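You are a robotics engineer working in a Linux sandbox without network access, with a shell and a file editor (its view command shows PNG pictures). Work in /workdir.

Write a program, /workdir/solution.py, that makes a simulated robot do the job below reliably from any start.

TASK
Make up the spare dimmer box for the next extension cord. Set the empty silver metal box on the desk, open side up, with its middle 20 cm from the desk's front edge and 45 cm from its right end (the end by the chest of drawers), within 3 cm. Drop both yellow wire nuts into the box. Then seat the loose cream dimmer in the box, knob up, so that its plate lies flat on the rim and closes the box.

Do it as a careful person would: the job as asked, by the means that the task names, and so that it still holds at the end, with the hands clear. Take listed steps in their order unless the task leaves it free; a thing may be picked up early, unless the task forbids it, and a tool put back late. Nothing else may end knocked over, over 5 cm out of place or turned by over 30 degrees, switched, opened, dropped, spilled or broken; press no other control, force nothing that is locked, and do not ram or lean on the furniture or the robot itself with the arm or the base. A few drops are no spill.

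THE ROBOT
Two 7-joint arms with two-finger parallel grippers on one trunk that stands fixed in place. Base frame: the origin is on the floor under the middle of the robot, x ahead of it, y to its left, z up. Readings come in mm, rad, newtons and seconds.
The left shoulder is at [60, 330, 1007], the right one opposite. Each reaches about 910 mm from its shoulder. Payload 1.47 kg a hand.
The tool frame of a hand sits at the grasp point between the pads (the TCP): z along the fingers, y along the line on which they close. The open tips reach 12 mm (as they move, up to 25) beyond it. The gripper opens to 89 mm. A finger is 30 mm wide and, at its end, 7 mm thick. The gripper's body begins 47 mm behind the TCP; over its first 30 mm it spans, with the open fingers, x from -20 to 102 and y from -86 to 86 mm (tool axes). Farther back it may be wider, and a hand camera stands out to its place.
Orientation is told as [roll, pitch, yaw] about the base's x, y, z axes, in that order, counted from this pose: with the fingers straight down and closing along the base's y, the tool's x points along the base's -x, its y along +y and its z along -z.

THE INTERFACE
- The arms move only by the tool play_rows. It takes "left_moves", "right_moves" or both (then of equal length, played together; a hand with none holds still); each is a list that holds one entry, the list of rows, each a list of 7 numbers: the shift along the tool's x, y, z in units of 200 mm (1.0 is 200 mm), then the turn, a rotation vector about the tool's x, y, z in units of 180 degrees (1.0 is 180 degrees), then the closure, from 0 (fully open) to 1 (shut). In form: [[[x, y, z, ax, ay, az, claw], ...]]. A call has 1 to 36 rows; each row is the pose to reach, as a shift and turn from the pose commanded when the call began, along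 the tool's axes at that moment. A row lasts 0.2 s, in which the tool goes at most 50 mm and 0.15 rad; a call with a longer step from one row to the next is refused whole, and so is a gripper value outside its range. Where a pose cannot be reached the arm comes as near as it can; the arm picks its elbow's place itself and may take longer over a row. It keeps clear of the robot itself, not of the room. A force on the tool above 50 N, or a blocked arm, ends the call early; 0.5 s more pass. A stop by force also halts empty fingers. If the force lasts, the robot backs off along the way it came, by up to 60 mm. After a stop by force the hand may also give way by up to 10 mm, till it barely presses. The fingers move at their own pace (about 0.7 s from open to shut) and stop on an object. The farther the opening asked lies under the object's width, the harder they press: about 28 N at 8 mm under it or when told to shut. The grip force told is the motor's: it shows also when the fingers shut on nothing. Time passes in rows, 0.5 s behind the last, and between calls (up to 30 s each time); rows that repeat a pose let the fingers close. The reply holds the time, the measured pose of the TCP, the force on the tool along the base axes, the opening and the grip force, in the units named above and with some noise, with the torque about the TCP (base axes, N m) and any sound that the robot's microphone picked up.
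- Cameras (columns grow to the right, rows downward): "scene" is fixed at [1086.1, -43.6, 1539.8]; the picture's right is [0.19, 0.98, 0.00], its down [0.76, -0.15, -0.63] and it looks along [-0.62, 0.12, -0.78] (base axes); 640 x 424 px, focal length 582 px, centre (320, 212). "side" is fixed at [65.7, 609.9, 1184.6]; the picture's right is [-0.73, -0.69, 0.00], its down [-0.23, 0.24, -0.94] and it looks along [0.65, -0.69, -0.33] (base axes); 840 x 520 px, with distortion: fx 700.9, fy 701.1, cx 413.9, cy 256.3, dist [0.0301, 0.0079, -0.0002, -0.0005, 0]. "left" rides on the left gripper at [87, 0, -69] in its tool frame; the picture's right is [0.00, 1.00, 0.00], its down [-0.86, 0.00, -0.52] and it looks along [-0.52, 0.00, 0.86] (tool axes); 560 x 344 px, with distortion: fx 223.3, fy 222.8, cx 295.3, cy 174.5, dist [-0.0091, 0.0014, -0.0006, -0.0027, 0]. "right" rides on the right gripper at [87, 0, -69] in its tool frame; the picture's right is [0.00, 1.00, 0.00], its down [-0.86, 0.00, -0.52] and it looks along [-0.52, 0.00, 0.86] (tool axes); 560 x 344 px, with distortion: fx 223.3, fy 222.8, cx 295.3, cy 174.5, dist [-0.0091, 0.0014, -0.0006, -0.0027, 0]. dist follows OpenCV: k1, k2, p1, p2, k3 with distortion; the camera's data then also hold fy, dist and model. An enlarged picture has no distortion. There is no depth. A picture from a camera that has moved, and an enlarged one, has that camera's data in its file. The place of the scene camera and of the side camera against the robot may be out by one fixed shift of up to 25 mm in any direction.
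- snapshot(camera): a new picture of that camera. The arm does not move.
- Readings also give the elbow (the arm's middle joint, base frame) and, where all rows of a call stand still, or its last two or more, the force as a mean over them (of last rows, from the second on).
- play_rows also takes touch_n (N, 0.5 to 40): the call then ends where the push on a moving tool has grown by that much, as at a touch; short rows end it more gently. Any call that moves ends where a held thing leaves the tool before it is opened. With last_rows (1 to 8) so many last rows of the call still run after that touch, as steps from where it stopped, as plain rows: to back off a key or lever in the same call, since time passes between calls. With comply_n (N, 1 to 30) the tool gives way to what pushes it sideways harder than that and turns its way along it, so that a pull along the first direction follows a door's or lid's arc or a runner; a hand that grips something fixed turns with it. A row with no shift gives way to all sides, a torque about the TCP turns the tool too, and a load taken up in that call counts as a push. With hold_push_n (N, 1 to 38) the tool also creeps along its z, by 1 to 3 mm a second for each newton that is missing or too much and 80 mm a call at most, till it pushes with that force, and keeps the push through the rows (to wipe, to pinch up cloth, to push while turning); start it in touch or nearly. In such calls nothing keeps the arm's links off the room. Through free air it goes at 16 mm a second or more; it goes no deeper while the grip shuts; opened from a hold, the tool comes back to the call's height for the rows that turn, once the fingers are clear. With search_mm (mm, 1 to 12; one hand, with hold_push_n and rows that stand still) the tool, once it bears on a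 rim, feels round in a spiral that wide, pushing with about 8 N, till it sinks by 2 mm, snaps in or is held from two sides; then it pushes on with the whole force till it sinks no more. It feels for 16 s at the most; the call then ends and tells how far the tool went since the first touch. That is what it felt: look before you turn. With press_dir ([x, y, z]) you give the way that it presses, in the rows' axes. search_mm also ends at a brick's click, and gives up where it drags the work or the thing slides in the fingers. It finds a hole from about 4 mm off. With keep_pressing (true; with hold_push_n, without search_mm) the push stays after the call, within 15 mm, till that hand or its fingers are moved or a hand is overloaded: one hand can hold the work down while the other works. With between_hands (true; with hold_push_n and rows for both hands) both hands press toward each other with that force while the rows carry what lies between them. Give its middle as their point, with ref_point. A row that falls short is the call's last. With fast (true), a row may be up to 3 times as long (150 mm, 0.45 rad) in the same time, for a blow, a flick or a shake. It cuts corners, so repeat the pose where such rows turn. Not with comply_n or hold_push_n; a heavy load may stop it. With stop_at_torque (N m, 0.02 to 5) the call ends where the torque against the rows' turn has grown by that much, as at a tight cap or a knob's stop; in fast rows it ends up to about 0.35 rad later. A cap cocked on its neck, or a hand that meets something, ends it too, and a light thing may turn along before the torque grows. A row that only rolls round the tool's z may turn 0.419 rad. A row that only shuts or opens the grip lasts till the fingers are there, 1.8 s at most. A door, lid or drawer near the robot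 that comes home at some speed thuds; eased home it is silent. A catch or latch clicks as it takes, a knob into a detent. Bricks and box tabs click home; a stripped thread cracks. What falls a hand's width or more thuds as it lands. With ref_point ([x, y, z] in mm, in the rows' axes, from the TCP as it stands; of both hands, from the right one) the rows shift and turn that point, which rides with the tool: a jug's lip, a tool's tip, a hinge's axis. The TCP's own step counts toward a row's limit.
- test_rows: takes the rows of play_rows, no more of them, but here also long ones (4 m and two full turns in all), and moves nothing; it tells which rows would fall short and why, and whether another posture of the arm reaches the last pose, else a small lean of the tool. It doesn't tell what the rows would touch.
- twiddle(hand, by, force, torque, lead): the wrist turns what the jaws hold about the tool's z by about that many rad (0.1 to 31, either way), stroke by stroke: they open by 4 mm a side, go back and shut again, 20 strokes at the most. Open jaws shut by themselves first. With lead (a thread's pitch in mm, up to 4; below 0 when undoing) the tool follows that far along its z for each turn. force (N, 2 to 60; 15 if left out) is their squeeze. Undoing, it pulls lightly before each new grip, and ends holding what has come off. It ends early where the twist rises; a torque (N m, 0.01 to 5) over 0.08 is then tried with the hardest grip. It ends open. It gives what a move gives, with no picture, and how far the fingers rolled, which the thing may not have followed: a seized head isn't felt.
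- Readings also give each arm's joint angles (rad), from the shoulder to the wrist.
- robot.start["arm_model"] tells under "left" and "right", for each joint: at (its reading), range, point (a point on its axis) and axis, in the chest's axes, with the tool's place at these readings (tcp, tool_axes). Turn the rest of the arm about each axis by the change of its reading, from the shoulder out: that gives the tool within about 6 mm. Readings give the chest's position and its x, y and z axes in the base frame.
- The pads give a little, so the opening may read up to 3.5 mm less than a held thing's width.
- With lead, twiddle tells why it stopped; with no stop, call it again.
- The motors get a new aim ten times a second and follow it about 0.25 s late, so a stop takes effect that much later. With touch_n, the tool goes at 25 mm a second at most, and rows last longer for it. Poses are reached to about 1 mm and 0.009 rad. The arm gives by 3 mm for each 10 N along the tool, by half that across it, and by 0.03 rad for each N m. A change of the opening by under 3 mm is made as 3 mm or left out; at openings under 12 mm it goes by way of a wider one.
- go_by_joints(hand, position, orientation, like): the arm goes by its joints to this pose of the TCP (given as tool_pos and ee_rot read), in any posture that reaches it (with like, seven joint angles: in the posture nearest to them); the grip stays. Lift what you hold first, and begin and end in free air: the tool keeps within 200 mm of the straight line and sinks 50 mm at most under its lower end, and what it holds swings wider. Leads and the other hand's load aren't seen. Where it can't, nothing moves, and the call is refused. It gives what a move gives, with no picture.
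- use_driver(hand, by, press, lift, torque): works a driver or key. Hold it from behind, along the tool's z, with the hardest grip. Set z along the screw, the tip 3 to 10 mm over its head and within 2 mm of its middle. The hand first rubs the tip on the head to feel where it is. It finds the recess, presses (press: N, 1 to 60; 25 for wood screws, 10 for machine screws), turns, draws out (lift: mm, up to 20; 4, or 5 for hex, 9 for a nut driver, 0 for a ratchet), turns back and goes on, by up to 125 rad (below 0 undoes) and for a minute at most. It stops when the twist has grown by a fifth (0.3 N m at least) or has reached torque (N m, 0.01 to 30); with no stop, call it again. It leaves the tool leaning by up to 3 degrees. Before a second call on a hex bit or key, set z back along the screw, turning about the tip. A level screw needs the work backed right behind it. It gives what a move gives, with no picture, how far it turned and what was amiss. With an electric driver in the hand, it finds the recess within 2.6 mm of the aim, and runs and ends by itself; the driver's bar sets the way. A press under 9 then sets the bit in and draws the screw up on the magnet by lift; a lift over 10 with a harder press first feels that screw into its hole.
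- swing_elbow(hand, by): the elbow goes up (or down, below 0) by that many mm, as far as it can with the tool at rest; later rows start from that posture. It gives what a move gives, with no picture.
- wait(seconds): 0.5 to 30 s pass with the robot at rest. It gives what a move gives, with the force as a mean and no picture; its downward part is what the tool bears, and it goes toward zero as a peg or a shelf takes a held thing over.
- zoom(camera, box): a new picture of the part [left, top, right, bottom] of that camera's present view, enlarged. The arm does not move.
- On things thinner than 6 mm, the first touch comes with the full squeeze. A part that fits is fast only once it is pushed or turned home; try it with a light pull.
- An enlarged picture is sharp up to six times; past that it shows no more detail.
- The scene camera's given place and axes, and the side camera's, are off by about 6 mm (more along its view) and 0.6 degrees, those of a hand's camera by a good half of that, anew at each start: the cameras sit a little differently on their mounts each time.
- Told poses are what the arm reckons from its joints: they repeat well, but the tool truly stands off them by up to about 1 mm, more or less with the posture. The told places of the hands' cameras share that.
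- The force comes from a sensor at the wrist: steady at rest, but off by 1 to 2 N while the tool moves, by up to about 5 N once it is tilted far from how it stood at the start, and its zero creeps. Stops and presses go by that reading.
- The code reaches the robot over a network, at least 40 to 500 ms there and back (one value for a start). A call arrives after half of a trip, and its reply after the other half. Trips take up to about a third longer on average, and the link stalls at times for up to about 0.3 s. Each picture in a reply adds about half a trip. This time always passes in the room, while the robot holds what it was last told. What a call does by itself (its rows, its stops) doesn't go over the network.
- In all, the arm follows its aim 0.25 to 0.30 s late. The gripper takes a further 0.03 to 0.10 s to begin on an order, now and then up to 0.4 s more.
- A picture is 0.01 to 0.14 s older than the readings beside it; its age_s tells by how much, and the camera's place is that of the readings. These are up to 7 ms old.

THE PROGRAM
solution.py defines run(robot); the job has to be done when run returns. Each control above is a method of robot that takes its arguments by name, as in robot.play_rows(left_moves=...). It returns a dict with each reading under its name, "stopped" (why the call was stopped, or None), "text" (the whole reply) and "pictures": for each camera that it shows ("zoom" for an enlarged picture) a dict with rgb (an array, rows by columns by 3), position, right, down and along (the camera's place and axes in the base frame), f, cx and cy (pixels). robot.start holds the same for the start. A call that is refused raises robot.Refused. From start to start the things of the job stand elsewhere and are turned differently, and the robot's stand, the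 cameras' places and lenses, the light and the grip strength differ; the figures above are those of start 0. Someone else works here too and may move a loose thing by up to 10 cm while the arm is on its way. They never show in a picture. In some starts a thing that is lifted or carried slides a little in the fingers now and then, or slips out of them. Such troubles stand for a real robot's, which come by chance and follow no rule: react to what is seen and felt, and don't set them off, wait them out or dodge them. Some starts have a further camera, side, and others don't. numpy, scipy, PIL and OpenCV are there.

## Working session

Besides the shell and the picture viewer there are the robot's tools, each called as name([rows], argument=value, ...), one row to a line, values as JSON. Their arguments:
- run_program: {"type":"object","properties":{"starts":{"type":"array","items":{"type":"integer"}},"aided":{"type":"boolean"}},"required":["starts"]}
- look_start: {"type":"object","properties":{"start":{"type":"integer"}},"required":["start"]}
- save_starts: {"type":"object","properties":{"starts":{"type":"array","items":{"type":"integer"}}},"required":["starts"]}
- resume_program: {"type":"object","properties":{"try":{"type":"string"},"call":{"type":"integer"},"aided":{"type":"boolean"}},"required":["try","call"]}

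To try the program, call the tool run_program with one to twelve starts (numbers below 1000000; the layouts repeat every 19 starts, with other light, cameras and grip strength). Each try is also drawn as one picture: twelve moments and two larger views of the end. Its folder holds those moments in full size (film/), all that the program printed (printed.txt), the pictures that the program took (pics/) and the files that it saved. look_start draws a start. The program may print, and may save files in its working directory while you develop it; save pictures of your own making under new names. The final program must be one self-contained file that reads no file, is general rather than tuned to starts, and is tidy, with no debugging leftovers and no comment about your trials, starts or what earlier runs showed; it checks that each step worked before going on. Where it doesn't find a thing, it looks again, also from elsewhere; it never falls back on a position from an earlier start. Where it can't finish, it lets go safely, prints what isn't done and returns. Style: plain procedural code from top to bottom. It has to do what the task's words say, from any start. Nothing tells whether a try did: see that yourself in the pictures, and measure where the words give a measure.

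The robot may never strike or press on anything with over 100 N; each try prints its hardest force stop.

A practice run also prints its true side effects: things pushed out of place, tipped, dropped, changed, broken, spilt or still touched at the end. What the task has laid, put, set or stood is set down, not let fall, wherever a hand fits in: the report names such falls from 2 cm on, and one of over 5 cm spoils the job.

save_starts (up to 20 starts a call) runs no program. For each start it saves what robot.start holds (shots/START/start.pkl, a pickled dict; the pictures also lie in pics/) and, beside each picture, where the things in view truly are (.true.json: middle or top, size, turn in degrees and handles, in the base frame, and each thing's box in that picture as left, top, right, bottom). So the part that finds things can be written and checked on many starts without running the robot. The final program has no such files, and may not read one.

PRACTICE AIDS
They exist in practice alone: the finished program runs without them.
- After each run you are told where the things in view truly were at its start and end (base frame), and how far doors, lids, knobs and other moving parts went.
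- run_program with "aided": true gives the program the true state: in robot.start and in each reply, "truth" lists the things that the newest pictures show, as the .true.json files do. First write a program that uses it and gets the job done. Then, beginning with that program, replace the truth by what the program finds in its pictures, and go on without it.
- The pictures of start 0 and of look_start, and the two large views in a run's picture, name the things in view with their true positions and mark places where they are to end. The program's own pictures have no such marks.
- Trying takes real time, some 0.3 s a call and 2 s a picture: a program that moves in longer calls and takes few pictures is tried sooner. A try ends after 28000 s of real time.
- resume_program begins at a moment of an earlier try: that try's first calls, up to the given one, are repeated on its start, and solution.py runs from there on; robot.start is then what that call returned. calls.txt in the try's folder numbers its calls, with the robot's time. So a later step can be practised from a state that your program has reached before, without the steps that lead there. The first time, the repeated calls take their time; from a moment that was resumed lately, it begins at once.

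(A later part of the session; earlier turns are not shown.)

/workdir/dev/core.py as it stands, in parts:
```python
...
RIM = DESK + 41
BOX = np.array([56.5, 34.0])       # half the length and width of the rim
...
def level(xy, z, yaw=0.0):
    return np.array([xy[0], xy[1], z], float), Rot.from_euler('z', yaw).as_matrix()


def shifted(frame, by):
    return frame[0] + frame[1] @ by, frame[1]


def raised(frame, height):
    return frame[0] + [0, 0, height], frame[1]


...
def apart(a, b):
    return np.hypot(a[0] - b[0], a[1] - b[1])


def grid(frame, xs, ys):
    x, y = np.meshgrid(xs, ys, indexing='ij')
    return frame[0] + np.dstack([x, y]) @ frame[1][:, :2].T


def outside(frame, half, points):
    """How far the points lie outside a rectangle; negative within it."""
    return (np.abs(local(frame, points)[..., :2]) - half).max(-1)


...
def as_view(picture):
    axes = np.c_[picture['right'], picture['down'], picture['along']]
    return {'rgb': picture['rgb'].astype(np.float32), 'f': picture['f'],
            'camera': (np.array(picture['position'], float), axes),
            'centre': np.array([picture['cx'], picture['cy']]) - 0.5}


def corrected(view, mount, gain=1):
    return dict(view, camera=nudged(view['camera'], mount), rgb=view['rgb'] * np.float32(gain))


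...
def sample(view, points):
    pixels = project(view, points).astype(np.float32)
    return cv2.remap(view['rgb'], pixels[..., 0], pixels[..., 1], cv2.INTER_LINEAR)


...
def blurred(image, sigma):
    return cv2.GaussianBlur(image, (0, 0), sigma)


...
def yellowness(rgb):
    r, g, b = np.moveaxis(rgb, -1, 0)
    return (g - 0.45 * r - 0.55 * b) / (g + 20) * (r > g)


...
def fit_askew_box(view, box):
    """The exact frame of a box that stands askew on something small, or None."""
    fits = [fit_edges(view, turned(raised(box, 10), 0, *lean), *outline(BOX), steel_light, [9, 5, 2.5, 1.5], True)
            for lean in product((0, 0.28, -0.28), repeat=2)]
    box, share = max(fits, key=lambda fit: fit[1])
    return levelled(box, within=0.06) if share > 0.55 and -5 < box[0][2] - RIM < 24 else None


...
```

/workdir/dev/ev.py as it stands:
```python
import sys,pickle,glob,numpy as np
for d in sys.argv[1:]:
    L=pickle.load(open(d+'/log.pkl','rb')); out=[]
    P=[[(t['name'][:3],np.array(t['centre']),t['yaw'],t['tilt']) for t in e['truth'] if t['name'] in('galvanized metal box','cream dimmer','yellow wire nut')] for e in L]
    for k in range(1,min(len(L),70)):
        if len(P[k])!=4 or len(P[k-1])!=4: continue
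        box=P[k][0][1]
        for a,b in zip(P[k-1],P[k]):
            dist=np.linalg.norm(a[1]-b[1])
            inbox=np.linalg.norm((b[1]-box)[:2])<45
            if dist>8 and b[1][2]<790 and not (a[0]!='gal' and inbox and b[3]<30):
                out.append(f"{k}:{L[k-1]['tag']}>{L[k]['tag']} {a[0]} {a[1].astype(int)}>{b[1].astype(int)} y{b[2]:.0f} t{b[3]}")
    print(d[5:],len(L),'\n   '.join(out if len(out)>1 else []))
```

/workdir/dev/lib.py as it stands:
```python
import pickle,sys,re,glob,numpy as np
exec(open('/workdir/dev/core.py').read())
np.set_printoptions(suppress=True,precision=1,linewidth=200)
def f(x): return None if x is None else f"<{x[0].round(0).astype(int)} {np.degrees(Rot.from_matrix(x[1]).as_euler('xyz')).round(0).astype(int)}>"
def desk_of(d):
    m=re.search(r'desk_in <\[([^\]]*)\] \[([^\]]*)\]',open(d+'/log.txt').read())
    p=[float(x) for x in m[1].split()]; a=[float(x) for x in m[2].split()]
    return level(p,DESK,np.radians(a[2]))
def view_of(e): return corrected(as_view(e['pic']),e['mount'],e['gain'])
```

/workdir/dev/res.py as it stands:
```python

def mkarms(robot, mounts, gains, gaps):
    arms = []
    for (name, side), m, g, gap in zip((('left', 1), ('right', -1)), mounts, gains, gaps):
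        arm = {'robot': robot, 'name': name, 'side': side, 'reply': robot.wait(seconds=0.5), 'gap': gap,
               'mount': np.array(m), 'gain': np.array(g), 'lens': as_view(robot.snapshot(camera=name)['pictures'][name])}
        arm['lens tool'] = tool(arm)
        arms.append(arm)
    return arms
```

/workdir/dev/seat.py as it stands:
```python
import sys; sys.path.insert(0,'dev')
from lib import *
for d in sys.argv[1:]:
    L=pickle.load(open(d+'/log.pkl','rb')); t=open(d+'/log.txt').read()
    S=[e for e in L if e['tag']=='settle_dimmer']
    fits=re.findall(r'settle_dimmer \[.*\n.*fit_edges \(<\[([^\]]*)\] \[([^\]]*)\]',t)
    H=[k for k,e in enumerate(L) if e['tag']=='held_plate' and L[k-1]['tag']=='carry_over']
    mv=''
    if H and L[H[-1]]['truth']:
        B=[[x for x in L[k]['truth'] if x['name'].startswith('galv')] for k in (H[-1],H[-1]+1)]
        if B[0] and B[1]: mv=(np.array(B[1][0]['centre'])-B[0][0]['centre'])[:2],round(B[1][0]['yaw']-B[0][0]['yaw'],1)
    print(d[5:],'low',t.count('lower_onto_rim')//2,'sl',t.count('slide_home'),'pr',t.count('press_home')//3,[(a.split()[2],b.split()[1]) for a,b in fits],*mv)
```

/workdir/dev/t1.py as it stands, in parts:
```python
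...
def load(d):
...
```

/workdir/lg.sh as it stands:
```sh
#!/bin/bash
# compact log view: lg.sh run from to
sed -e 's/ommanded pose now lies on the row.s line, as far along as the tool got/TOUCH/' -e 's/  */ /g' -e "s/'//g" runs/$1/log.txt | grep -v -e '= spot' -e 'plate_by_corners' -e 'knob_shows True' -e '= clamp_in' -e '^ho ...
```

View /workdir/runs/035_start2025/film.png

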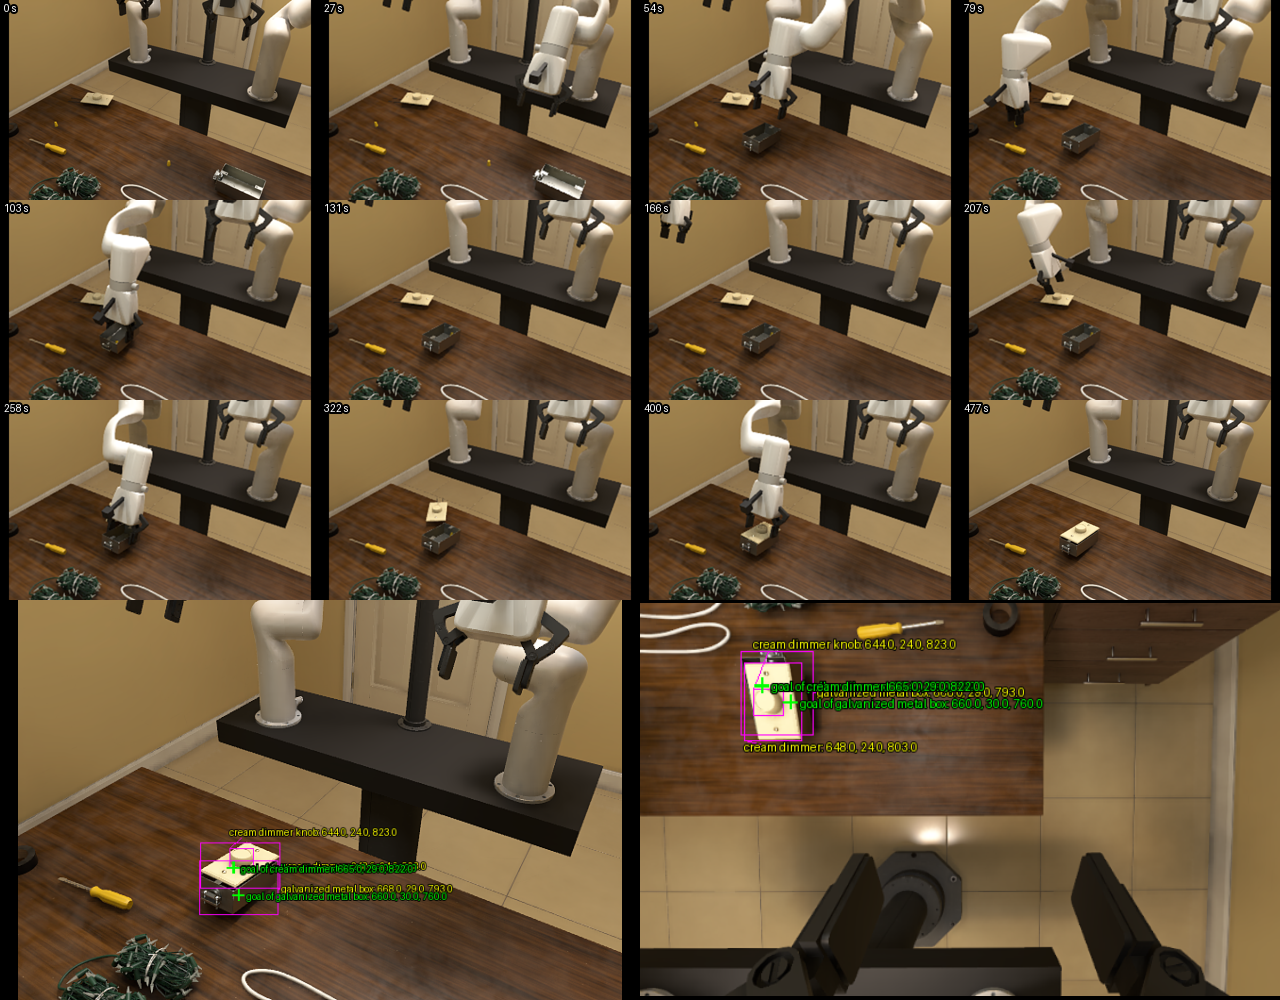

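```bash
cd /workdir; python3 dev/seat.py runs/035_*; python3 dev/ev.py runs/035_start2025 runs/035_start2029 runs/035_start2035; grep -e LOOK -e '= settle' -e '= leads' -e '= close_on' runs/035_start2025/log.txt | sed -e "s/'//g" | cut -c1-200
```

```text
035_start2024 low 1 sl 1 pr 0 [('803.5', '-0.1')] [0. 0.] 0.0
035_start2025 low 1 sl 7 pr 2 [('816.', '-13.1'), ('813.6', '-11.5'), ('813.6', '-11.2'), ('812.9', '-10.8')] [2. 0.] 0.0
035_start2026 low 1 sl 1 pr 0 [('803.7', '-0.6')] [0. 0.] 0.0
035_start2027 low 1 sl 3 pr 0 [('804.4', '-0.4')] [0. 0.] 0.0
035_start2028 low 1 sl 1 pr 0 [('803.1', '-0.1')] [0. 0.] 0.0
035_start2029 low 1 sl 1 pr 0 [('803.7', '-0.3')] [0. 0.] 0.0
035_start2030 low 1 sl 1 pr 0 [('803.6', '-0.2')] [0. 0.] 0.0
035_start2031 low 1 sl 1 pr 0 [('804.1', '-0.2')] [0. 0.] 0.0
035_start2032 low 1 sl 1 pr 0 [('804.4', '-0.9')] [0. 0.] 0.0
035_start2033 low 1 sl 1 pr 0 [('803.7', '-0.2')] [0. 0.] 0.0
035_start2034 low 1 sl 1 pr 0 [('803.1', '-0.4')] [0. 0.] 0.0
035_start2035 low 1 sl 2 pr 0 [('804.1', '-0.5')] [0. 0.] 0.0
035_start2025 81 20:move_box>inspect_box yel [682  40 793]>[607  35 774] y48 t15
   43:pick_dimmer>inspect_dimmer cre [ 515 -204  773]>[538 -83 773] y34 t0
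035_start2029 39 11:move_box>inspect_box gal [560 126 780]>[612 -72 780] y0 t0
   15:pick_nut>inspect_box yel [672 145 769]>[691  29 769] y-85 t0
   20:drop_nut>inspect_box yel [608 -73 821]>[648 -91 768] y-54 t96
   23:inspect_nut>pick_nut yel [ 479 -195  769]>[ 555 -220  769] y138 t0
035_start2035 39 11:move_box>inspect_box gal [700 213 780]>[694 180 780] y-80 t0
   15:move_box>inspect_box gal [694 180 780]>[664 -66 780] y0 t0
   20:drop_nut>inspect_box yel [652 -67 824]>[693 -80 768] y-74 t96
   24:pick_nut>inspect_box yel [525 -26 769]>[544 -34 765] y63 t96
   29:drop_nut>inspect_box yel [649 -65 826]>[689 -42 768] y-77 t96
 LOOK 0 calibrate [(gal, [619, 401, 780], -90, 0), (yel, [644, 202, 769], 49, 0), (yel, [700, -231, 769], 54, 0), (cre, [515, -204, 773], 111, 0)]
 LOOK 1 calibrate [(gal, [619, 401, 780], -90, 0), (yel, [644, 202, 769], 49, 0), (yel, [700, -231, 769], 54, 0), (cre, [515, -204, 773], 111, 0)]
 LOOK 2 calibrate [(gal, [619, 401, 780], -90, 0), (yel, [644, 202, 769], 49, 0), (yel, [700, -231, 769], 54, 0), (cre, [515, -204, 773], 111, 0)]
 LOOK 3 calibrate [(gal, [619, 401, 780], -90, 0), (yel, [644, 202, 769], 49, 0), (yel, [700, -231, 769], 54, 0), (cre, [515, -204, 773], 111, 0)]
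 LOOK 4 calibrate [(gal, [619, 401, 780], -90, 0), (yel, [644, 202, 769], 49, 0), (yel, [700, -231, 769], 54, 0), (cre, [515, -204, 773], 111, 0)]
 LOOK 5 calibrate [(gal, [619, 401, 780], -90, 0), (yel, [644, 202, 769], 49, 0), (yel, [700, -231, 769], 54, 0), (cre, [515, -204, 773], 111, 0)]
 LOOK 6 calibrate [(gal, [619, 401, 780], -90, 0), (yel, [644, 202, 769], 49, 0), (yel, [700, -231, 769], 54, 0), (cre, [515, -204, 773], 111, 0)]
 LOOK 7 calibrate [(gal, [619, 401, 780], -90, 0), (yel, [644, 202, 769], 49, 0), (yel, [700, -231, 769], 54, 0), (cre, [515, -204, 773], 111, 0)]
 LOOK 8 surveys [(gal, [619, 401, 780], -90, 0), (yel, [644, 202, 769], 49, 0), (yel, [700, -231, 769], 54, 0), (cre, [515, -204, 773], 111, 0)]
 LOOK 9 inspect_box [(gal, [619, 401, 780], -90, 0), (yel, [644, 202, 769], 49, 0), (yel, [700, -231, 769], 54, 0), (cre, [515, -204, 773], 111, 0)]
 LOOK 10 move_box [(gal, [619, 401, 780], -90, 0), (yel, [644, 202, 769], 49, 0), (yel, [700, -231, 769], 54, 0), (cre, [515, -204, 773], 111, 0)]
  = close_on True
 LOOK 11 inspect_box [(gal, [657, 30, 796], 0, 15), (yel, [671, 36, 769], 93, 1), (yel, [700, -231, 769], 54, 0), (cre, [515, -204, 773], 111, 0)]
 LOOK 12 move_box [(gal, [657, 30, 796], 0, 15), (yel, [671, 36, 769], 93, 1), (yel, [700, -231, 769], 54, 0), (cre, [515, -204, 773], 111, 0)]
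  = close_on True
 LOOK 13 inspect_box [(gal, [659, 30, 796], 1, 15), (yel, [672, 36, 769], 94, 0), (yel, [700, -231, 769], 54, 0), (cre, [515, -204, 773], 111, 0)]
 LOOK 14 surveys [(gal, [659, 30, 796], 1, 15), (yel, [672, 36, 769], 94, 0), (yel, [700, -231, 769], 54, 0), (cre, [515, -204, 773], 111, 0)]
 LOOK 15 inspect_nut [(gal, [659, 30, 796], 1, 15), (yel, [672, 36, 769], 94, 0), (yel, [700, -231, 769], 54, 0), (cre, [515, -204, 773], 111, 0)]
 LOOK 16 pick_nut [(gal, [659, 30, 796], 1, 15), (yel, [672, 36, 769], 94, 0), (yel, [700, -231, 769], 54, 0), (cre, [515, -204, 773], 111, 0)]
 LOOK 17 drop_nut [(gal, [659, 30, 796], 1, 15), (yel, [672, 36, 769], 94, 0), (yel, [637, 30, 833], 50, 25), (cre, [515, -204, 773], 111, 0)]
 LOOK 18 inspect_box [(gal, [658, 30, 796], 0, 15), (yel, [672, 36, 769], 94, 1), (yel, [682, 40, 793], 48, 15), (cre, [515, -204, 773], 111, 0)]
 LOOK 19 move_box [(gal, [658, 30, 796], 0, 15), (yel, [672, 36, 769], 94, 1), (yel, [682, 40, 793], 48, 15), (cre, [515, -204, 773], 111, 0)]
  = close_on True
 LOOK 20 inspect_box [(gal, [658, 30, 796], 0, 15), (yel, [673, 36, 769], 95, 1), (yel, [607, 35, 774], 48, 15), (cre, [515, -204, 773], 111, 0)]
 LOOK 21 move_box [(gal, [658, 30, 796], 0, 15), (yel, [673, 36, 769], 95, 1), (yel, [607, 35, 774], 48, 15), (cre, [515, -204, 773], 111, 0)]
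 LOOK 22 inspect_box [(gal, [658, 30, 796], 0, 15), (yel, [673, 36, 769], 95, 1), (yel, [607, 35, 774], 48, 15), (cre, [515, -204, 773], 111, 0)]
 LOOK 23 surveys [(gal, [658, 30, 796], 0, 15), (yel, [673, 36, 769], 95, 1), (yel, [607, 35, 774], 48, 15), (cre, [515, -204, 773], 111, 0)]
 LOOK 24 surveys [(gal, [658, 30, 796], 0, 15), (yel, [673, 36, 769], 95, 1), (yel, [607, 35, 774], 48, 15), (cre, [515, -204, 773], 111, 0)]
 LOOK 25 surveys [(gal, [658, 30, 796], 0, 15), (yel, [673, 36, 769], 95, 1), (yel, [607, 35, 774], 48, 15), (cre, [515, -204, 773], 111, 0)]
 LOOK 26 surveys [(gal, [658, 30, 796], 0, 15), (yel, [673, 36, 769], 95, 1), (yel, [607, 35, 774], 48, 15), (cre, [515, -204, 773], 111, 0)]
 LOOK 27 surveys [(gal, [658, 30, 796], 0, 15), (yel, [673, 36, 769], 95, 1), (yel, [607, 35, 774], 48, 15), (cre, [515, -204, 773], 111, 0)]
 LOOK 28 surveys [(gal, [658, 30, 796], 0, 15), (yel, [673, 36, 769], 95, 1), (yel, [607, 35, 774], 48, 15), (cre, [515, -204, 773], 111, 0)]
 LOOK 29 surveys [(gal, [658, 30, 796], 0, 15), (yel, [673, 36, 769], 95, 1), (yel, [607, 35, 774], 48, 15), (cre, [515, -204, 773], 111, 0)]
 LOOK 30 surveys [(gal, [658, 30, 796], 0, 15), (yel, [673, 36, 769], 95, 1), (yel, [607, 35, 774], 48, 15), (cre, [515, -204, 773], 111, 0)]
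 LOOK 31 surveys [(gal, [658, 30, 796], 0, 15), (yel, [673, 36, 769], 95, 1), (yel, [607, 35, 774], 48, 15), (cre, [515, -204, 773], 111, 0)]
 LOOK 32 surveys [(gal, [658, 30, 796], 0, 15), (yel, [673, 36, 769], 95, 1), (yel, [607, 35, 774], 48, 15), (cre, [515, -204, 773], 111, 0)]
 LOOK 33 surveys [(gal, [658, 30, 796], 0, 15), (yel, [673, 36, 769], 95, 1), (yel, [607, 35, 774], 48, 15), (cre, [515, -204, 773], 111, 0)]
 LOOK 34 surveys [(gal, [658, 30, 796], 0, 15), (yel, [673, 36, 769], 95, 1), (yel, [607, 35, 774], 48, 15), (cre, [515, -204, 773], 111, 0)]
 LOOK 35 both_nuts_show [(gal, [658, 30, 796], 0, 15), (yel, [673, 36, 769], 95, 1), (yel, [607, 35, 774], 48, 15), (cre, [515, -204, 773], 111, 0)]
 LOOK 36 both_nuts_show [(gal, [658, 30, 796], 0, 15), (yel, [673, 36, 769], 95, 1), (yel, [607, 35, 774], 48, 15), (cre, [515, -204, 773], 111, 0)]
 LOOK 37 both_nuts_show [(gal, [658, 30, 796], 0, 15), (yel, [673, 36, 769], 95, 1), (yel, [607, 35, 774], 48, 15), (cre, [515, -204, 773], 111, 0)]
 LOOK 38 both_nuts_show [(gal, [658, 30, 796], 0, 15), (yel, [673, 36, 769], 95, 1), (yel, [607, 35, 774], 48, 15), (cre, [515, -204, 773], 111, 0)]
 LOOK 39 surveys [(gal, [658, 30, 796], 0, 15), (yel, [673, 36, 769], 95, 1), (yel, [607, 35, 774], 48, 15), (cre, [515, -204, 773], 111, 0)]
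 LOOK 40 inspect_dimmer [(gal, [658, 30, 796], 0, 15), (yel, [673, 36, 769], 95, 1), (yel, [607, 35, 774], 48, 15), (cre, [515, -204, 773], 111, 0)]
 LOOK 41 inspect_box [(gal, [658, 30, 796], 0, 15), (yel, [673, 36, 769], 95, 1), (yel, [607, 35, 774], 48, 15), (cre, [515, -204, 773], 111, 0)]
 LOOK 42 pick_dimmer [(gal, [658, 30, 796], 0, 15), (yel, [673, 36, 769], 95, 1), (yel, [607, 35, 774], 48, 15), (cre, [515, -204, 773], 111, 0)]
  = close_on True
 LOOK 43 inspect_dimmer [(gal, [658, 30, 796], 0, 15), (yel, [673, 36, 769], 95, 1), (yel, [607, 35, 774], 48, 15), (cre, [538, -83, 773], 34, 0)]
 LOOK 44 inspect_box [(gal, [658, 30, 796], 0, 15), (yel, [673, 36, 769], 95, 1), (yel, [607, 35, 774], 48, 15), (cre, [538, -83, 773], 34, 0)]
 LOOK 45 move_box [(gal, [658, 30, 796], 0, 15), (yel, [673, 36, 769], 95, 1), (yel, [607, 35, 774], 48, 15), (cre, [538, -83, 773], 34, 0)]
  = close_on True
 LOOK 46 inspect_box [(gal, [657, 31, 795], 0, 14), (yel, [674, 37, 769], 95, 0), (yel, [606, 36, 774], 48, 14), (cre, [538, -83, 773], 34, 0)]
 LOOK 47 move_box [(gal, [657, 31, 795], 0, 14), (yel, [674, 37, 769], 95, 0), (yel, [606, 36, 774], 48, 14), (cre, [538, -83, 773], 34, 0)]
  = close_on True
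 LOOK 48 inspect_box [(gal, [658, 31, 795], 0, 14), (yel, [675, 37, 769], 95, 1), (yel, [606, 36, 774], 48, 14), (cre, [538, -83, 773], 34, 0)]
 LOOK 49 move_box [(gal, [658, 31, 795], 0, 14), (yel, [675, 37, 769], 95, 1), (yel, [606, 36, 774], 48, 14), (cre, [538, -83, 773], 34, 0)]
  = close_on True
 LOOK 50 inspect_box [(gal, [658, 31, 795], 0, 14), (yel, [676, 36, 769], 95, 1), (yel, [606, 35, 774], 48, 14), (cre, [538, -83, 773], 34, 0)]
 LOOK 51 move_box [(gal, [658, 31, 795], 0, 14), (yel, [676, 36, 769], 95, 1), (yel, [606, 35, 774], 48, 14), (cre, [538, -83, 773], 34, 0)]
  = close_on True
 LOOK 52 inspect_box [(gal, [659, 31, 795], 0, 14), (yel, [676, 36, 769], 96, 1), (yel, [608, 35, 774], 47, 14), (cre, [538, -83, 773], 34, 0)]
 LOOK 53 surveys [(gal, [659, 31, 795], 0, 14), (yel, [676, 36, 769], 96, 1), (yel, [608, 35, 774], 47, 14), (cre, [538, -83, 773], 34, 0)]
 LOOK 54 surveys [(gal, [659, 31, 795], 0, 14), (yel, [676, 36, 769], 96, 1), (yel, [608, 35, 774], 47, 14), (cre, [538, -83, 773], 34, 0)]
 LOOK 55 surveys [(gal, [659, 31, 795], 0, 14), (yel, [676, 36, 769], 96, 1), (yel, [608, 35, 774], 47, 14), (cre, [538, -83, 773], 34, 0)]
 LOOK 56 surveys [(gal, [659, 31, 795], 0, 14), (yel, [676, 36, 769], 96, 1), (yel, [608, 35, 774], 47, 14), (cre, [538, -83, 773], 34, 0)]
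 LOOK 57 surveys [(gal, [659, 31, 795], 0, 14), (yel, [676, 36, 769], 96, 1), (yel, [608, 35, 774], 47, 14), (cre, [538, -83, 773], 34, 0)]
 LOOK 58 surveys [(gal, [659, 31, 795], 0, 14), (yel, [676, 36, 769], 96, 1), (yel, [608, 35, 774], 47, 14), (cre, [538, -83, 773], 34, 0)]
 LOOK 59 surveys [(gal, [659, 31, 795], 0, 14), (yel, [676, 36, 769], 96, 1), (yel, [608, 35, 774], 47, 14), (cre, [538, -83, 773], 34, 0)]
 LOOK 60 surveys [(gal, [659, 31, 795], 0, 14), (yel, [676, 36, 769], 96, 1), (yel, [608, 35, 774], 47, 14), (cre, [538, -83, 773], 34, 0)]
 LOOK 61 surveys [(gal, [659, 31, 795], 0, 14), (yel, [676, 36, 769], 96, 1), (yel, [608, 35, 774], 47, 14), (cre, [538, -83, 773], 34, 0)]
 LOOK 62 surveys [(gal, [659, 31, 795], 0, 14), (yel, [676, 36, 769], 96, 1), (yel, [608, 35, 774], 47, 14), (cre, [538, -83, 773], 34, 0)]
 LOOK 63 surveys [(gal, [659, 31, 795], 0, 14), (yel, [676, 36, 769], 96, 1), (yel, [608, 35, 774], 47, 14), (cre, [538, -83, 773], 34, 0)]
 LOOK 64 surveys [(gal, [659, 31, 795], 0, 14), (yel, [676, 36, 769], 96, 1), (yel, [608, 35, 774], 47, 14), (cre, [538, -83, 773], 34, 0)]
 LOOK 65 both_nuts_show [(gal, [659, 31, 795], 0, 14), (yel, [676, 36, 769], 96, 1), (yel, [608, 35, 774], 47, 14), (cre, [538, -83, 773], 34, 0)]
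 LOOK 66 both_nuts_show [(gal, [659, 31, 795], 0, 14), (yel, [676, 36, 769], 96, 1), (yel, [608, 35, 774], 47, 14), (cre, [538, -83, 773], 34, 0)]
 LOOK 67 both_nuts_show [(gal, [659, 31, 795], 0, 14), (yel, [676, 36, 769], 96, 1), (yel, [608, 35, 774], 47, 14), (cre, [538, -83, 773], 34, 0)]
 LOOK 68 both_nuts_show [(gal, [659, 31, 795], 0, 14), (yel, [676, 36, 769], 96, 1), (yel, [608, 35, 774], 47, 14), (cre, [538, -83, 773], 34, 0)]
 LOOK 69 surveys [(gal, [659, 31, 795], 0, 14), (yel, [676, 36, 769], 96, 1), (yel, [608, 35, 774], 47, 14), (cre, [538, -83, 773], 34, 0)]
 LOOK 70 inspect_dimmer [(gal, [659, 31, 795], 0, 14), (yel, [676, 36, 769], 96, 1), (yel, [608, 35, 774], 47, 14), (cre, [538, -83, 773], 34, 0)]
 LOOK 71 inspect_box [(gal, [659, 31, 795], 0, 14), (yel, [676, 36, 769], 96, 1), (yel, [608, 35, 774], 47, 14), (cre, [538, -83, 773], 34, 0)]
 LOOK 72 pick_dimmer [(gal, [659, 31, 795], 0, 14), (yel, [676, 36, 769], 96, 1), (yel, [608, 35, 774], 47, 14), (cre, [538, -83, 773], 34, 0)]
  = close_on True
 LOOK 73 carry_over [(gal, [659, 31, 795], 0, 14), (yel, [676, 36, 769], 96, 1), (yel, [608, 35, 774], 47, 14), (cre, [607, 31, 829], 0, 14)]
 LOOK 74 held_plate [(gal, [659, 31, 795], 0, 14), (yel, [676, 36, 769], 96, 1), (yel, [608, 35, 774], 47, 14), (cre, [649, 30, 839], 1, 14)]
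 LOOK 75 held_plate [(gal, [661, 31, 795], 0, 14), (yel, [679, 36, 769], 95, 0), (yel, [608, 41, 774], 50, 17), (cre, [644, 30, 817], 0, 19)]
 LOOK 76 held_plate [(gal, [660, 30, 795], 0, 14), (yel, [680, 35, 769], 95, 1), (yel, [607, 41, 774], 47, 20), (cre, [647, 30, 807], 0, 15)]
 LOOK 77 settle_dimmer [(gal, [665, 30, 794], -1, 13), (yel, [687, 34, 769], 94, 0), (yel, [612, 42, 774], 46, 19), (cre, [651, 29, 806], 1, 14)]
  = leads_stick_out False
 LOOK 78 settle_dimmer [(gal, [664, 31, 794], 0, 12), (yel, [690, 35, 769], 94, 0), (yel, [610, 44, 774], 46, 19), (cre, [645, 33, 803], 0, 11)]
  = leads_stick_out False
  = close_on False
  = close_on True
 LOOK 79 settle_dimmer [(gal, [666, 29, 794], 0, 12), (yel, [693, 33, 769], 95, 1), (yel, [612, 41, 774], 47, 18), (cre, [647, 28, 803], 4, 11)]
  = leads_stick_out False
 LOOK 80 settle_dimmer [(gal, [668, 29, 793], 1, 12), (yel, [698, 33, 769], 95, 0), (yel, [614, 40, 774], 47, 18), (cre, [648, 24, 803], 1, 11)]
  = leads_stick_out False
  = settle_dimmer True
```

```bash
cd /workdir; W=230 ./lg.sh 035_start2025 14 62; ls runs/035_start2025/film; python3 dev/view.py 3 420 9 10 11 12 13 18 runs/035_start2025 2>&1 | tail -3; cat dev/view.py
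```

```text
14 reach l OK t 24.1 [603.1 340.7 938.6 -0.01 -0.3 -1.29] e [-0.1 0.3 0.2] F [0.0, 0.0, 0.3] o 88.9 Q [-0.0, 0.2, -0.1, 1.9, 0.4, 1.0, -1.6] E [179, 340, 1278]
15  LOOK 5 calibrate [(gal, [619, 401, 780], -90, 0), (yel, [644, 202, 769], 49, 0), (yel, [700, -231, 769], 54, 0), (cre, [515, -204, 773], 111, 0)]
16 reach l OK t 27.5 [516.4 279.8 926.8 -0. -0.51 -0. ] e [-0.3 -0.2 -0.9] F [0.0, 0.1, 0.0] o 88.9 Q [-0.1, -0.2, 0.3, 2.6, 0.0, 0.2, 0.1] E [41, 313, 1303]
17  LOOK 6 calibrate [(gal, [619, 401, 780], -90, 0), (yel, [644, 202, 769], 49, 0), (yel, [700, -231, 769], 54, 0), (cre, [515, -204, 773], 111, 0)]
18 reach l OK t 29.9 [ 457.4 299.7 1118.4 0. -0.5 -0. ] e [ 0.7 -0.3 0.7] F [0.1, 0.2, 0.1] o 88.9 Q [-0.1, -0.7, 0.1, 2.4, 0.1, 0.9, 0.0] E [-77, 313, 1271]
19  LOOK 7 calibrate [(gal, [619, 401, 780], -90, 0), (yel, [644, 202, 769], 49, 0), (yel, [700, -231, 769], 54, 0), (cre, [515, -204, 773], 111, 0)]
20 reach l OK t 31.9 [ 487.5 279.3 1117.4 0. -0.5 -0. ] e [ 0.8 -0.7 -0.3] F [0.1, -0.1, 0.6] o 88.9 Q [-0.1, -0.5, 0.2, 2.3, 0.1, 0.9, 0.1] E [-47, 312, 1283]
21  LOOK 8 surveys [(gal, [619, 401, 780], -90, 0), (yel, [644, 202, 769], 49, 0), (yel, [700, -231, 769], 54, 0), (cre, [515, -204, 773], 111, 0)]
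22 reach l OK t 35.1 [564.3 409.1 872.1 -0. -0.4 0. ] e [-1.7 0.9 -0.5] F [0.2, -0.2, 0.2] o 88.9 Q [-0.1, 0.1, -0.0, 2.4, 0.2, 0.3, -0.4] E [135, 341, 1295]
23  LOOK 9 inspect_box [(gal, [619, 401, 780], -90, 0), (yel, [644, 202, 769], 49, 0), (yel, [700, -231, 769], 54, 0), (cre, [515, -204, 773], 111, 0)]
24  = fit_edges (<[619.2 409.1 800.6] [ 0. 0. -90.]>, 0.80)
25  = in_place False
26 reach l OK t 39.1 [620. 406.8 846.3 0. -0.22 -1.57] e [ 0.8 -0.1 0.4] F [0.1, 0.1, 0.3] o 88.9 Q [-0.3, 0.5, 0.2, 1.8, 0.2, 1.0, -1.9] E [233, 384, 1241]
27  LOOK 10 move_box [(gal, [619, 401, 780], -90, 0), (yel, [644, 202, 769], 49, 0), (yel, [700, -231, 769], 54, 0), (cre, [515, -204, 773], 111, 0)]
28  = fit_edges (<[619.3 409.2 800.8] [ -0. -0. -90.1]>, 0.84)
29 close_on l OK t 42.8 [619.3 406.7 790.9 -0.01 -0.22 -1.57] e [ 0. -0.3 -0.1] F [0.1, -0.1, 0.4] o 82.1 Q [-0.3, 0.6, 0.2, 1.8, 0.2, 0.8, -1.9] E [253, 391, 1224]
30 close_on l OK t 43.9 [619.3 406.8 791.1 -0.01 -0.22 -1.57] e F [0.4, 0.1, 0.5] o 68.0 Q [-0.3, 0.6, 0.2, 1.8, 0.2, 0.8, -1.9] E [253, 391, 1224]
31  = close_on True
32 bring l OK t 48.9 [657.1 29.7 822. -0. -0.22 -0. ] e [-1.1 -0.3 -1.2] F [-0.2, 0.6, 1.0] o 68.0 Q [0.7, 0.7, -0.2, 1.5, 0.0, 0.7, 0.5] E [249, 199, 1195]
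33 set_down l NOT t 50.2 [657.4 29.6 821.7 0. -0.22 -0. ] e [ 0.3 -0.1 34.5] F [-0.3, 0.0, 1.1] [-0.03, 0.09, -0.01] o 68.0 TOUCH Q [0.7, 0.7, -0.2, 1.5, 0.0, 0.7, 0.5] E [248, 198, 1196]
34 let_go l OK t 51.3 [657.4 29.6 821.6 0. -0.22 -0. ] e F [0.1, 0.0, 0.3] o 88.5 Q [0.7, 0.7, -0.2, 1.5, 0.0, 0.7, 0.5] E [248, 198, 1196]
35 let_go l OK t 52.9 [657.4 30. 876.7 0. -0.22 -0. ] e [0. 0.4 0.1] F [0.1, 0.1, 0.1] o 88.5 Q [0.7, 0.6, -0.2, 1.5, 0.0, 0.8, 0.5] E [235, 208, 1214]
36 reach l OK t 54.2 [604.1 29.6 872.9 0. -0.4 0.01] e [-0. -0.4 0.3] F [0.2, -0.2, 0.1] o 88.5 Q [0.9, 0.4, -0.3, 1.9, -0.2, 0.5, 0.7] E [181, 215, 1252]
37  LOOK 11 inspect_box [(gal, [657, 30, 796], 0, 15), (yel, [671, 36, 769], 93, 1), (yel, [700, -231, 769], 54, 0), (cre, [515, -204, 773], 111, 0)]
38  = fit_edges (<[647.4 32.7 801.4] [-0. -0. 2.4]>, 0.16)
39  = fit_edges (<[644.6 30.3 813.5] [ -0.2 -14.4 -0.5]>, 0.92)
40  = fit_edges (<[650.2 31.3 805.9] [7.5 3.6 2.7]>, 0.24)
41  = fit_edges (<[644.6 30.3 813.5] [ -0.2 -14.4 -0.5]>, 0.92)
42  = fit_edges (<[644.6 30.3 813.5] [ -0.2 -14.4 -0.5]>, 0.92)
43  = fit_edges (<[649.9 31.3 806. ] [6.4 2.9 2.6]>, 0.20)
44  = fit_edges (<[644.6 30.3 813.5] [ -0.2 -14.4 -0.5]>, 0.92)
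45  = fit_edges (<[646.5 31.6 808.5] [-2.9 -7.5 1. ]>, 0.28)
46  = fit_edges (<[650.3 31.3 805.9] [7.8 3.9 2.8]>, 0.20)
47  = fit_edges (<[646.7 32. 807.3] [-3.8 -6.2 1.3]>, 0.24)
48  = in_place False
49 reach l OK t 56.3 [649.6 30.6 858.7 -0. -0.47 -0.01] e [ 0.5 0.4 -0.9] F [0.2, 0.1, 0.3] o 88.5 Q [0.8, 0.6, -0.3, 1.8, -0.2, 0.4, 0.7] E [209, 201, 1230]
50  LOOK 12 move_box [(gal, [657, 30, 796], 0, 15), (yel, [671, 36, 769], 93, 1), (yel, [700, -231, 769], 54, 0), (cre, [515, -204, 773], 111, 0)]
51  = fit_edges (<[644.3 30.4 814. ] [ -0.2 -14.4 -0.5]>, 1.00)
52 close_on l OK t 59.8 [648.7 30.2 805.1 -0. -0.47 -0.01] e [-0.2 -0.1 0. ] F [0.2, 0.3, 0.4] o 81.7 Q [0.8, 0.7, -0.3, 1.8, -0.2, 0.3, 0.7] E [224, 185, 1208]
53 close_on l OK t 60.9 [648.7 29.9 805.6 -0.01 -0.47 -0.01] e F [0.0, 0.3, 0.3] o 68.0 Q [0.8, 0.7, -0.3, 1.8, -0.2, 0.3, 0.7] E [224, 187, 1208]
54  = close_on True
55 bring l OK t 62.7 [658.6 29.6 824.5 0. -0.22 0.01] e [ 0.4 -0.4 1.3] F [-0.7, -0.7, 1.4] o 68.0 Q [0.6, 0.7, -0.2, 1.5, -0.0, 0.7, 0.5] E [252, 204, 1196]
56 set_down l NOT t 63.9 [658.4 29.7 824.7 0.01 -0.22 0.01] e [-0.2 0.1 37.5] F [-0.2, -0.2, -0.4] [0.03, -0.02, -0.01] o 68.0 TOUCH Q [0.6, 0.7, -0.2, 1.5, -0.0, 0.7, 0.5] E [252, 202, 1196]
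57 let_go l OK t 65.3 [658.6 29.7 824.7 0.01 -0.22 0.01] e F [-0.1, -0.1, 0.3] o 88.5 Q [0.6, 0.7, -0.2, 1.5, -0.0, 0.7, 0.5] E [251, 203, 1196]
58 let_go l OK t 66.8 [658.1 30. 879.5 0.01 -0.22 0.01] e [-0.5 0.3 -0.2] F [-0.2, 0.1, 0.3] o 88.5 Q [0.6, 0.6, -0.2, 1.5, -0.0, 0.8, 0.5] E [239, 212, 1213]
59 reach l OK t 68.2 [604.5 30.2 872.8 -0.01 -0.4 -0. ] e [-0.3 0.2 0.2] F [0.2, 0.1, 0.3] o 88.5 Q [0.8, 0.4, -0.3, 1.9, -0.2, 0.5, 0.7] E [187, 222, 1254]
60  LOOK 13 inspect_box [(gal, [659, 30, 796], 1, 15), (yel, [672, 36, 769], 94, 0), (yel, [700, -231, 769], 54, 0), (cre, [515, -204, 773], 111, 0)]
61  = fit_edges (<[650.6 27.1 801.9] [-0. 0. -3.4]>, 0.32)
62  = fit_edges (<[646.3 30. 813.6] [ -0. -14.7 0.5]>, 0.96)
00_0s.png
01_27s.png
02_54s.png
03_79s.png
04_103s.png
05_131s.png
06_166s.png
07_207s.png
08_258s.png
09_322s.png
10_400s.png
11_477s.png
    for k,e in enumerate(pickle.load(open(d+'/log.pkl','rb'))):
                                     ~~~~^^^^^^^^^^^^^^^^^^^
FileNotFoundError: [Errno 2] No such file or directory: '10/log.pkl'
import pickle,sys,glob
from PIL import Image, ImageDraw
def sheet(items,cols,w,out='pics/m.png'):
    ims=[]
    for name,a in items:
        i=Image.fromarray(a).convert('RGB');i=i.resize((w,int(i.height*w/i.width)),Image.LANCZOS);ImageDraw.Draw(i).text((3,3),name,fill=(0,255,0));ims.append(i)
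    H=max(i.height for i in ims)
    M=Image.new('RGB',(w*min(cols,len(ims)),H*((len(ims)+cols-1)//cols)))
    for k,i in enumerate(ims): M.paste(i,(w*(k%cols),H*(k//cols)))
    M.save(out)
if __name__=='__main__':
    cols,w,tags=int(sys.argv[1]),int(sys.argv[2]),sys.argv[3].split(',')
    it=[]
    for d in sys.argv[4:]:
        for k,e in enumerate(pickle.load(open(d+'/log.pkl','rb'))):
            if tags==['all'] or e['tag'] in tags or str(k) in tags: it.append((f"{d[5:]} {k} {e['tag']}",e['pic']['rgb']))
    sheet(it,cols,w)
```

```bash
cd /workdir; python3 dev/view.py 3 420 8,10,11,13,18,35 runs/035_start2025; grep -h -e '^set_down' runs/03[5]_*/log.txt runs/02[67]_*/log.txt | sed -e 's/  */ /g' | awk '{for(i=1;i<=NF;i++) if($i=="e"){print $(i+1),$(i+2),$(i+3),$(i+4)}}' | tr '\n' ';'; sed -n 24,34p runs/035_start2025/calls.txt | cut -c1-300
```

```text
[0.8 0.6 5. ];[ 0.3 -0.1 34.5];[-0.2 0.1 37.5] F;[ 0.8 0. 22.5];[ 0.3 0.1 22.6];[ 0.4 -0.2 22.2];[-0.7 -0.2 22.9] F;[-0.1 0.3 21.9] F;[ 0.1 0.8 12.1];[ 1.3 -0.1 4.9];[ 0.6 -0.2 5.3];[0.1 0.1 4.3] F;[0.8 0.9 5. ];[0.8 0.2 5. ];[0.5 0.6 5. ];[0.1 1.3 5.4] F;[ 0.2 -0.6 11.5];[1.1 0.7 5.6] F;[ 0.5 -0.3 6.4];[-0.3 0. 3.7] F;[ 0.4 -0.4 4.9];[0.4 0.8 2.6] F;[0.5 0.4 4.1] F;[-0.2 0.1 2.8] F;[0.6 0.5 2.9] F;[ 0.3 -0.4 2.9];[0.9 0.2 4.2] F;[0.4 0.8 1.2] F;[-0.2 0.2 3.7] F;[-0.3 0.5 13.4] F;[1.1 0.3 3.3] F;[0.5 0.1 4.5] F;[1. 0.2 4.1] F;[-0.2 0.5 4.7] F;[0.7 0.3 8.4] F;[0. 0.5 3.9] F;[0.8 0.6 5.3] F;[ 0.5 -0.1 14.3];[1.1 0.2 4.5] F;24 39.1 s play_rows
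25 39.3 s zoom
26 42.8 s play_rows
27 43.9 s play_rows
28 48.9 s play_rows
29 50.2 s play_rows
30 51.3 s play_rows
31 52.9 s play_rows
32 54.2 s play_rows
33 54.4 s zoom
34 56.3 s play_rows
```

View /workdir/pics/m.png

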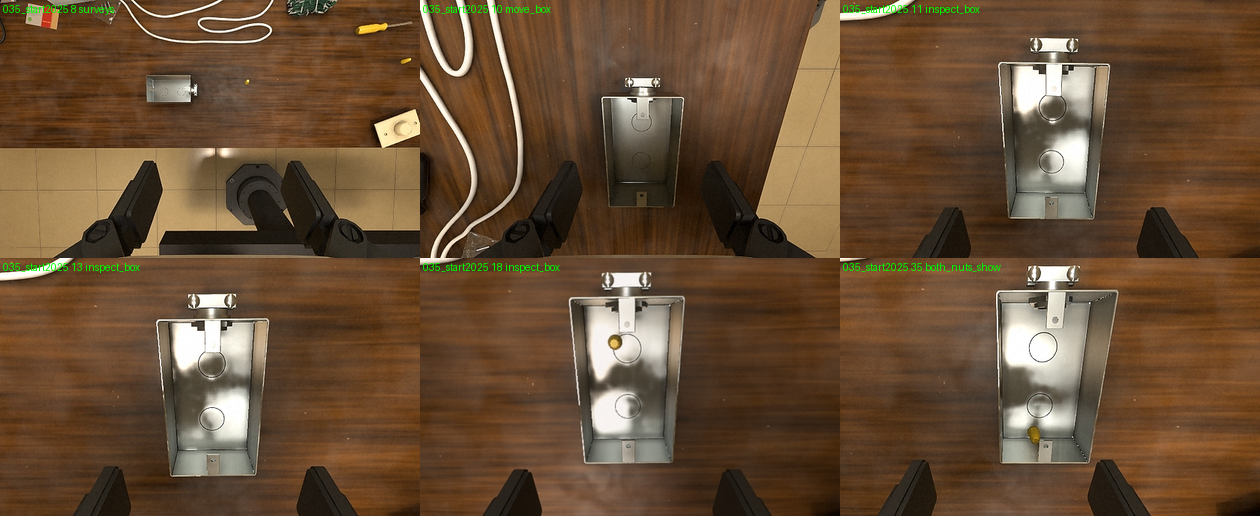

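```bash
cd /workdir; cat dev/lib.py dev/ed.py dev/mkres.py; cat > /tmp/a.py <<'E'
import sys; sys.path.insert(0,'dev')
from lib import *
import glob
res={}
for d in sorted(glob.glob('runs/02[5-9]_*')+glob.glob('runs/035_*')):
    try: L=pickle.load(open(d+'/log.pkl','rb'))
    except Exception: continue
    for k,e in enumerate(L):
        if e['tag'] not in('inspect_box','both_nuts_show') or not e['truth']: continue
        B=[t for t in e['truth'] if t['name'].startswith('galv')]
        if not B: continue
        b=B[0]; view=corrected(as_view(e['pic']),e['mount'],e['gain'])
        box=shifted(level(b['centre'],RIM,np.radians(b['yaw'])),[-7.6,0,0])
        if b['tilt']>3:
            if e['tag']!='both_nuts_show': continue
            box=fit_askew_box(view,shifted(box,[-5,0,0]))
            if box is None: continue
        if apart(view['camera'][0],box[0])>40: continue
        N=[t for t in e['truth'] if t['name']=='yellow wire nut' and outside(box,BOX,np.array(t['centre']))<0]
        area = grid(raised(box, -30), np.arange(-53, 53, 0.5), np.arange(-31, 31, 0.5))
        mask = (yellowness(blurred(sample(view, area), 1.2)) > 0.06).astype(np.uint8)
        cores = cv2.erode(mask, cv2.getStructuringElement(cv2.MORPH_ELLIPSE, (9, 9)))
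        areas = cv2.connectedComponentsWithStats(cores)[2][1:, cv2.CC_STAT_AREA] / 4
        key=(e['tag'],len(N),''.join(sorted('L' if t['tilt']>40 else 'U' for t in N)))
        if len(areas) or N: res.setdefault(key,[]).append([int(a) for a in areas])
for k,v in sorted(res.items()): print(k,len(v),' '.join('+'.join(map(str,a)) or '0' for a in sorted(v,key=sum)))
E
python3 /tmp/a.py
```

```text
import pickle,sys,re,glob,numpy as np
exec(open('/workdir/dev/core.py').read())
np.set_printoptions(suppress=True,precision=1,linewidth=200)
def f(x): return None if x is None else f"<{x[0].round(0).astype(int)} {np.degrees(Rot.from_matrix(x[1]).as_euler('xyz')).round(0).astype(int)}>"
def desk_of(d):
    m=re.search(r'desk_in <\[([^\]]*)\] \[([^\]]*)\]',open(d+'/log.txt').read())
    p=[float(x) for x in m[1].split()]; a=[float(x) for x in m[2].split()]
    return level(p,DESK,np.radians(a[2]))
def view_of(e): return corrected(as_view(e['pic']),e['mount'],e['gain'])
s=open('/workdir/dev/core.py').read()
def rep(a,b):
    global s
    assert s.count(a)==1,(s.count(a),a)
    s=s.replace(a,b)
def repfn(name,new):
    global s
    i=s.index('def '+name+'('); j=s.find('\n\n\n',i)
    s=s[:i]+new.strip('\n')+(s[j:] if j>0 else '\n')
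def delfn(name):
    global s
    i=s.index('def '+name+'('); j=s.index('\n\n\n',i)
    s=s[:i]+s[j+3:]
def save(): open('/workdir/dev/core.py','w').write(s)
import pickle,sys,re,numpy as np
# usage: mkres.py body.py RUN... ; picks the run by the nearest true box place
T={}
for r in sys.argv[2:]:
    L=pickle.load(open('runs/'+r+'/log.pkl','rb'))
    d={e['hand']:(np.round(e['mount'],3).tolist(),np.round(e['gain'],3).tolist()) for e in L}
    m=re.search(r'desk_in <\[([^\]]*)\] \[([^\]]*)\]',open('runs/'+r+'/log.txt').read())
    f=[t['top'][0]+t['top'][1]/1000 for e in L for t in e['truth'] if t['name']=='desk front strip'][0]
    T[round(float(f),2)]=([d['left'][0],d['right'][0]],[d['left'][1],d['right'][1]],[float(x) for x in m[1].split()],float(m[2].split()[2]))
src=open('dev/core.py').read()+open('dev/hooks.py').read()+open('dev/res.py').read()+f'''
_T={T}
def _setup(robot,gaps=(OPEN,OPEN)):
    f=[t['top'][0]+t['top'][1]/1000 for t in robot.snapshot(camera='scene')['truth'] if t['name']=='desk front strip'][0]
    M,G,p,a=_T[min(_T,key=lambda k:abs(k-f))]
    return mkarms(robot,M,G,gaps), level(p,DESK,np.radians(a))
'''+open(sys.argv[1]).read()
open('solution.py','w').write(src); print(list(T))
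('both_nuts_show', 2, 'UU') 6 71 77 82 87 107 115
('inspect_box', 1, 'L') 15 34 35 37 37 39 40 41 45 49 52 53 55 62 64 68
('inspect_box', 1, 'U') 46 6 8 9 9 9 10 11 11 12 12 12 12 12 12 12 12 12 13 13 13 13 13 14 14 14 14 14 14 14 14 14 15 15 15 15 16 16 16 16 16 17 17 18 18 18 25
('inspect_box', 2, 'LL') 6 45+49 46+49 57+53 61+50 66+66 66+69
('inspect_box', 2, 'LU') 26 31+10 17+35 39+14 38+16 39+15 39+16 39+16 18+37 40+16 41+15 45+13 40+18 46+13 41+18 42+17 42+18 42+18 42+19 15+47 50+18 15+54 52+22 18+63 19+63 67+22 68+22
('inspect_box', 2, 'UU') 134 8+11 11+9 11+10 12+9 13+9 12+10 12+11 12+11 9+14 15+9 14+10 12+12 13+12 15+10 12+13 12+13 13+13 13+13 13+13 16+11 15+12 15+12 13+14 14+13 15+12 15+13 14+14 15+13 14+14 14+14 14+14 15+14 16+13 15+15 12+18 15+15 15+15 16+15 18+13 18+13 15+16 15+16 17+15 16+16 17+15 17+15 16+16 17+15 17+16 17+16 16+17 18+16 17+17 16+18 17+17 17+18 18+17 19+16 17+18 16+19 19+16 18+17 18+18 17+19 21+15 20+16 19+18 18+19 17+20 20+17 14+23 18+20 21+17 15+23 20+19 18+21 20+19 18+21 15+24 16+23 15+24 21+18 21+19 19+21 21+19 21+19 24+16 15+25 15+25 15+25 20+20 24+16 20+20 22+18 20+21 21+20 25+16 26+15 24+17 21+21 22+20 19+23 26+16 26+16 25+17 26+16 16+26 26+16 20+22 20+22 22+21 29+14 18+25 27+16 25+18 25+18 25+18 25+18 17+27 21+23 22+23 22+23 22+23 22+23 22+23 29+16 16+29 18+29 21+27 22+27 24+25 26+23 20+30 26+25
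```

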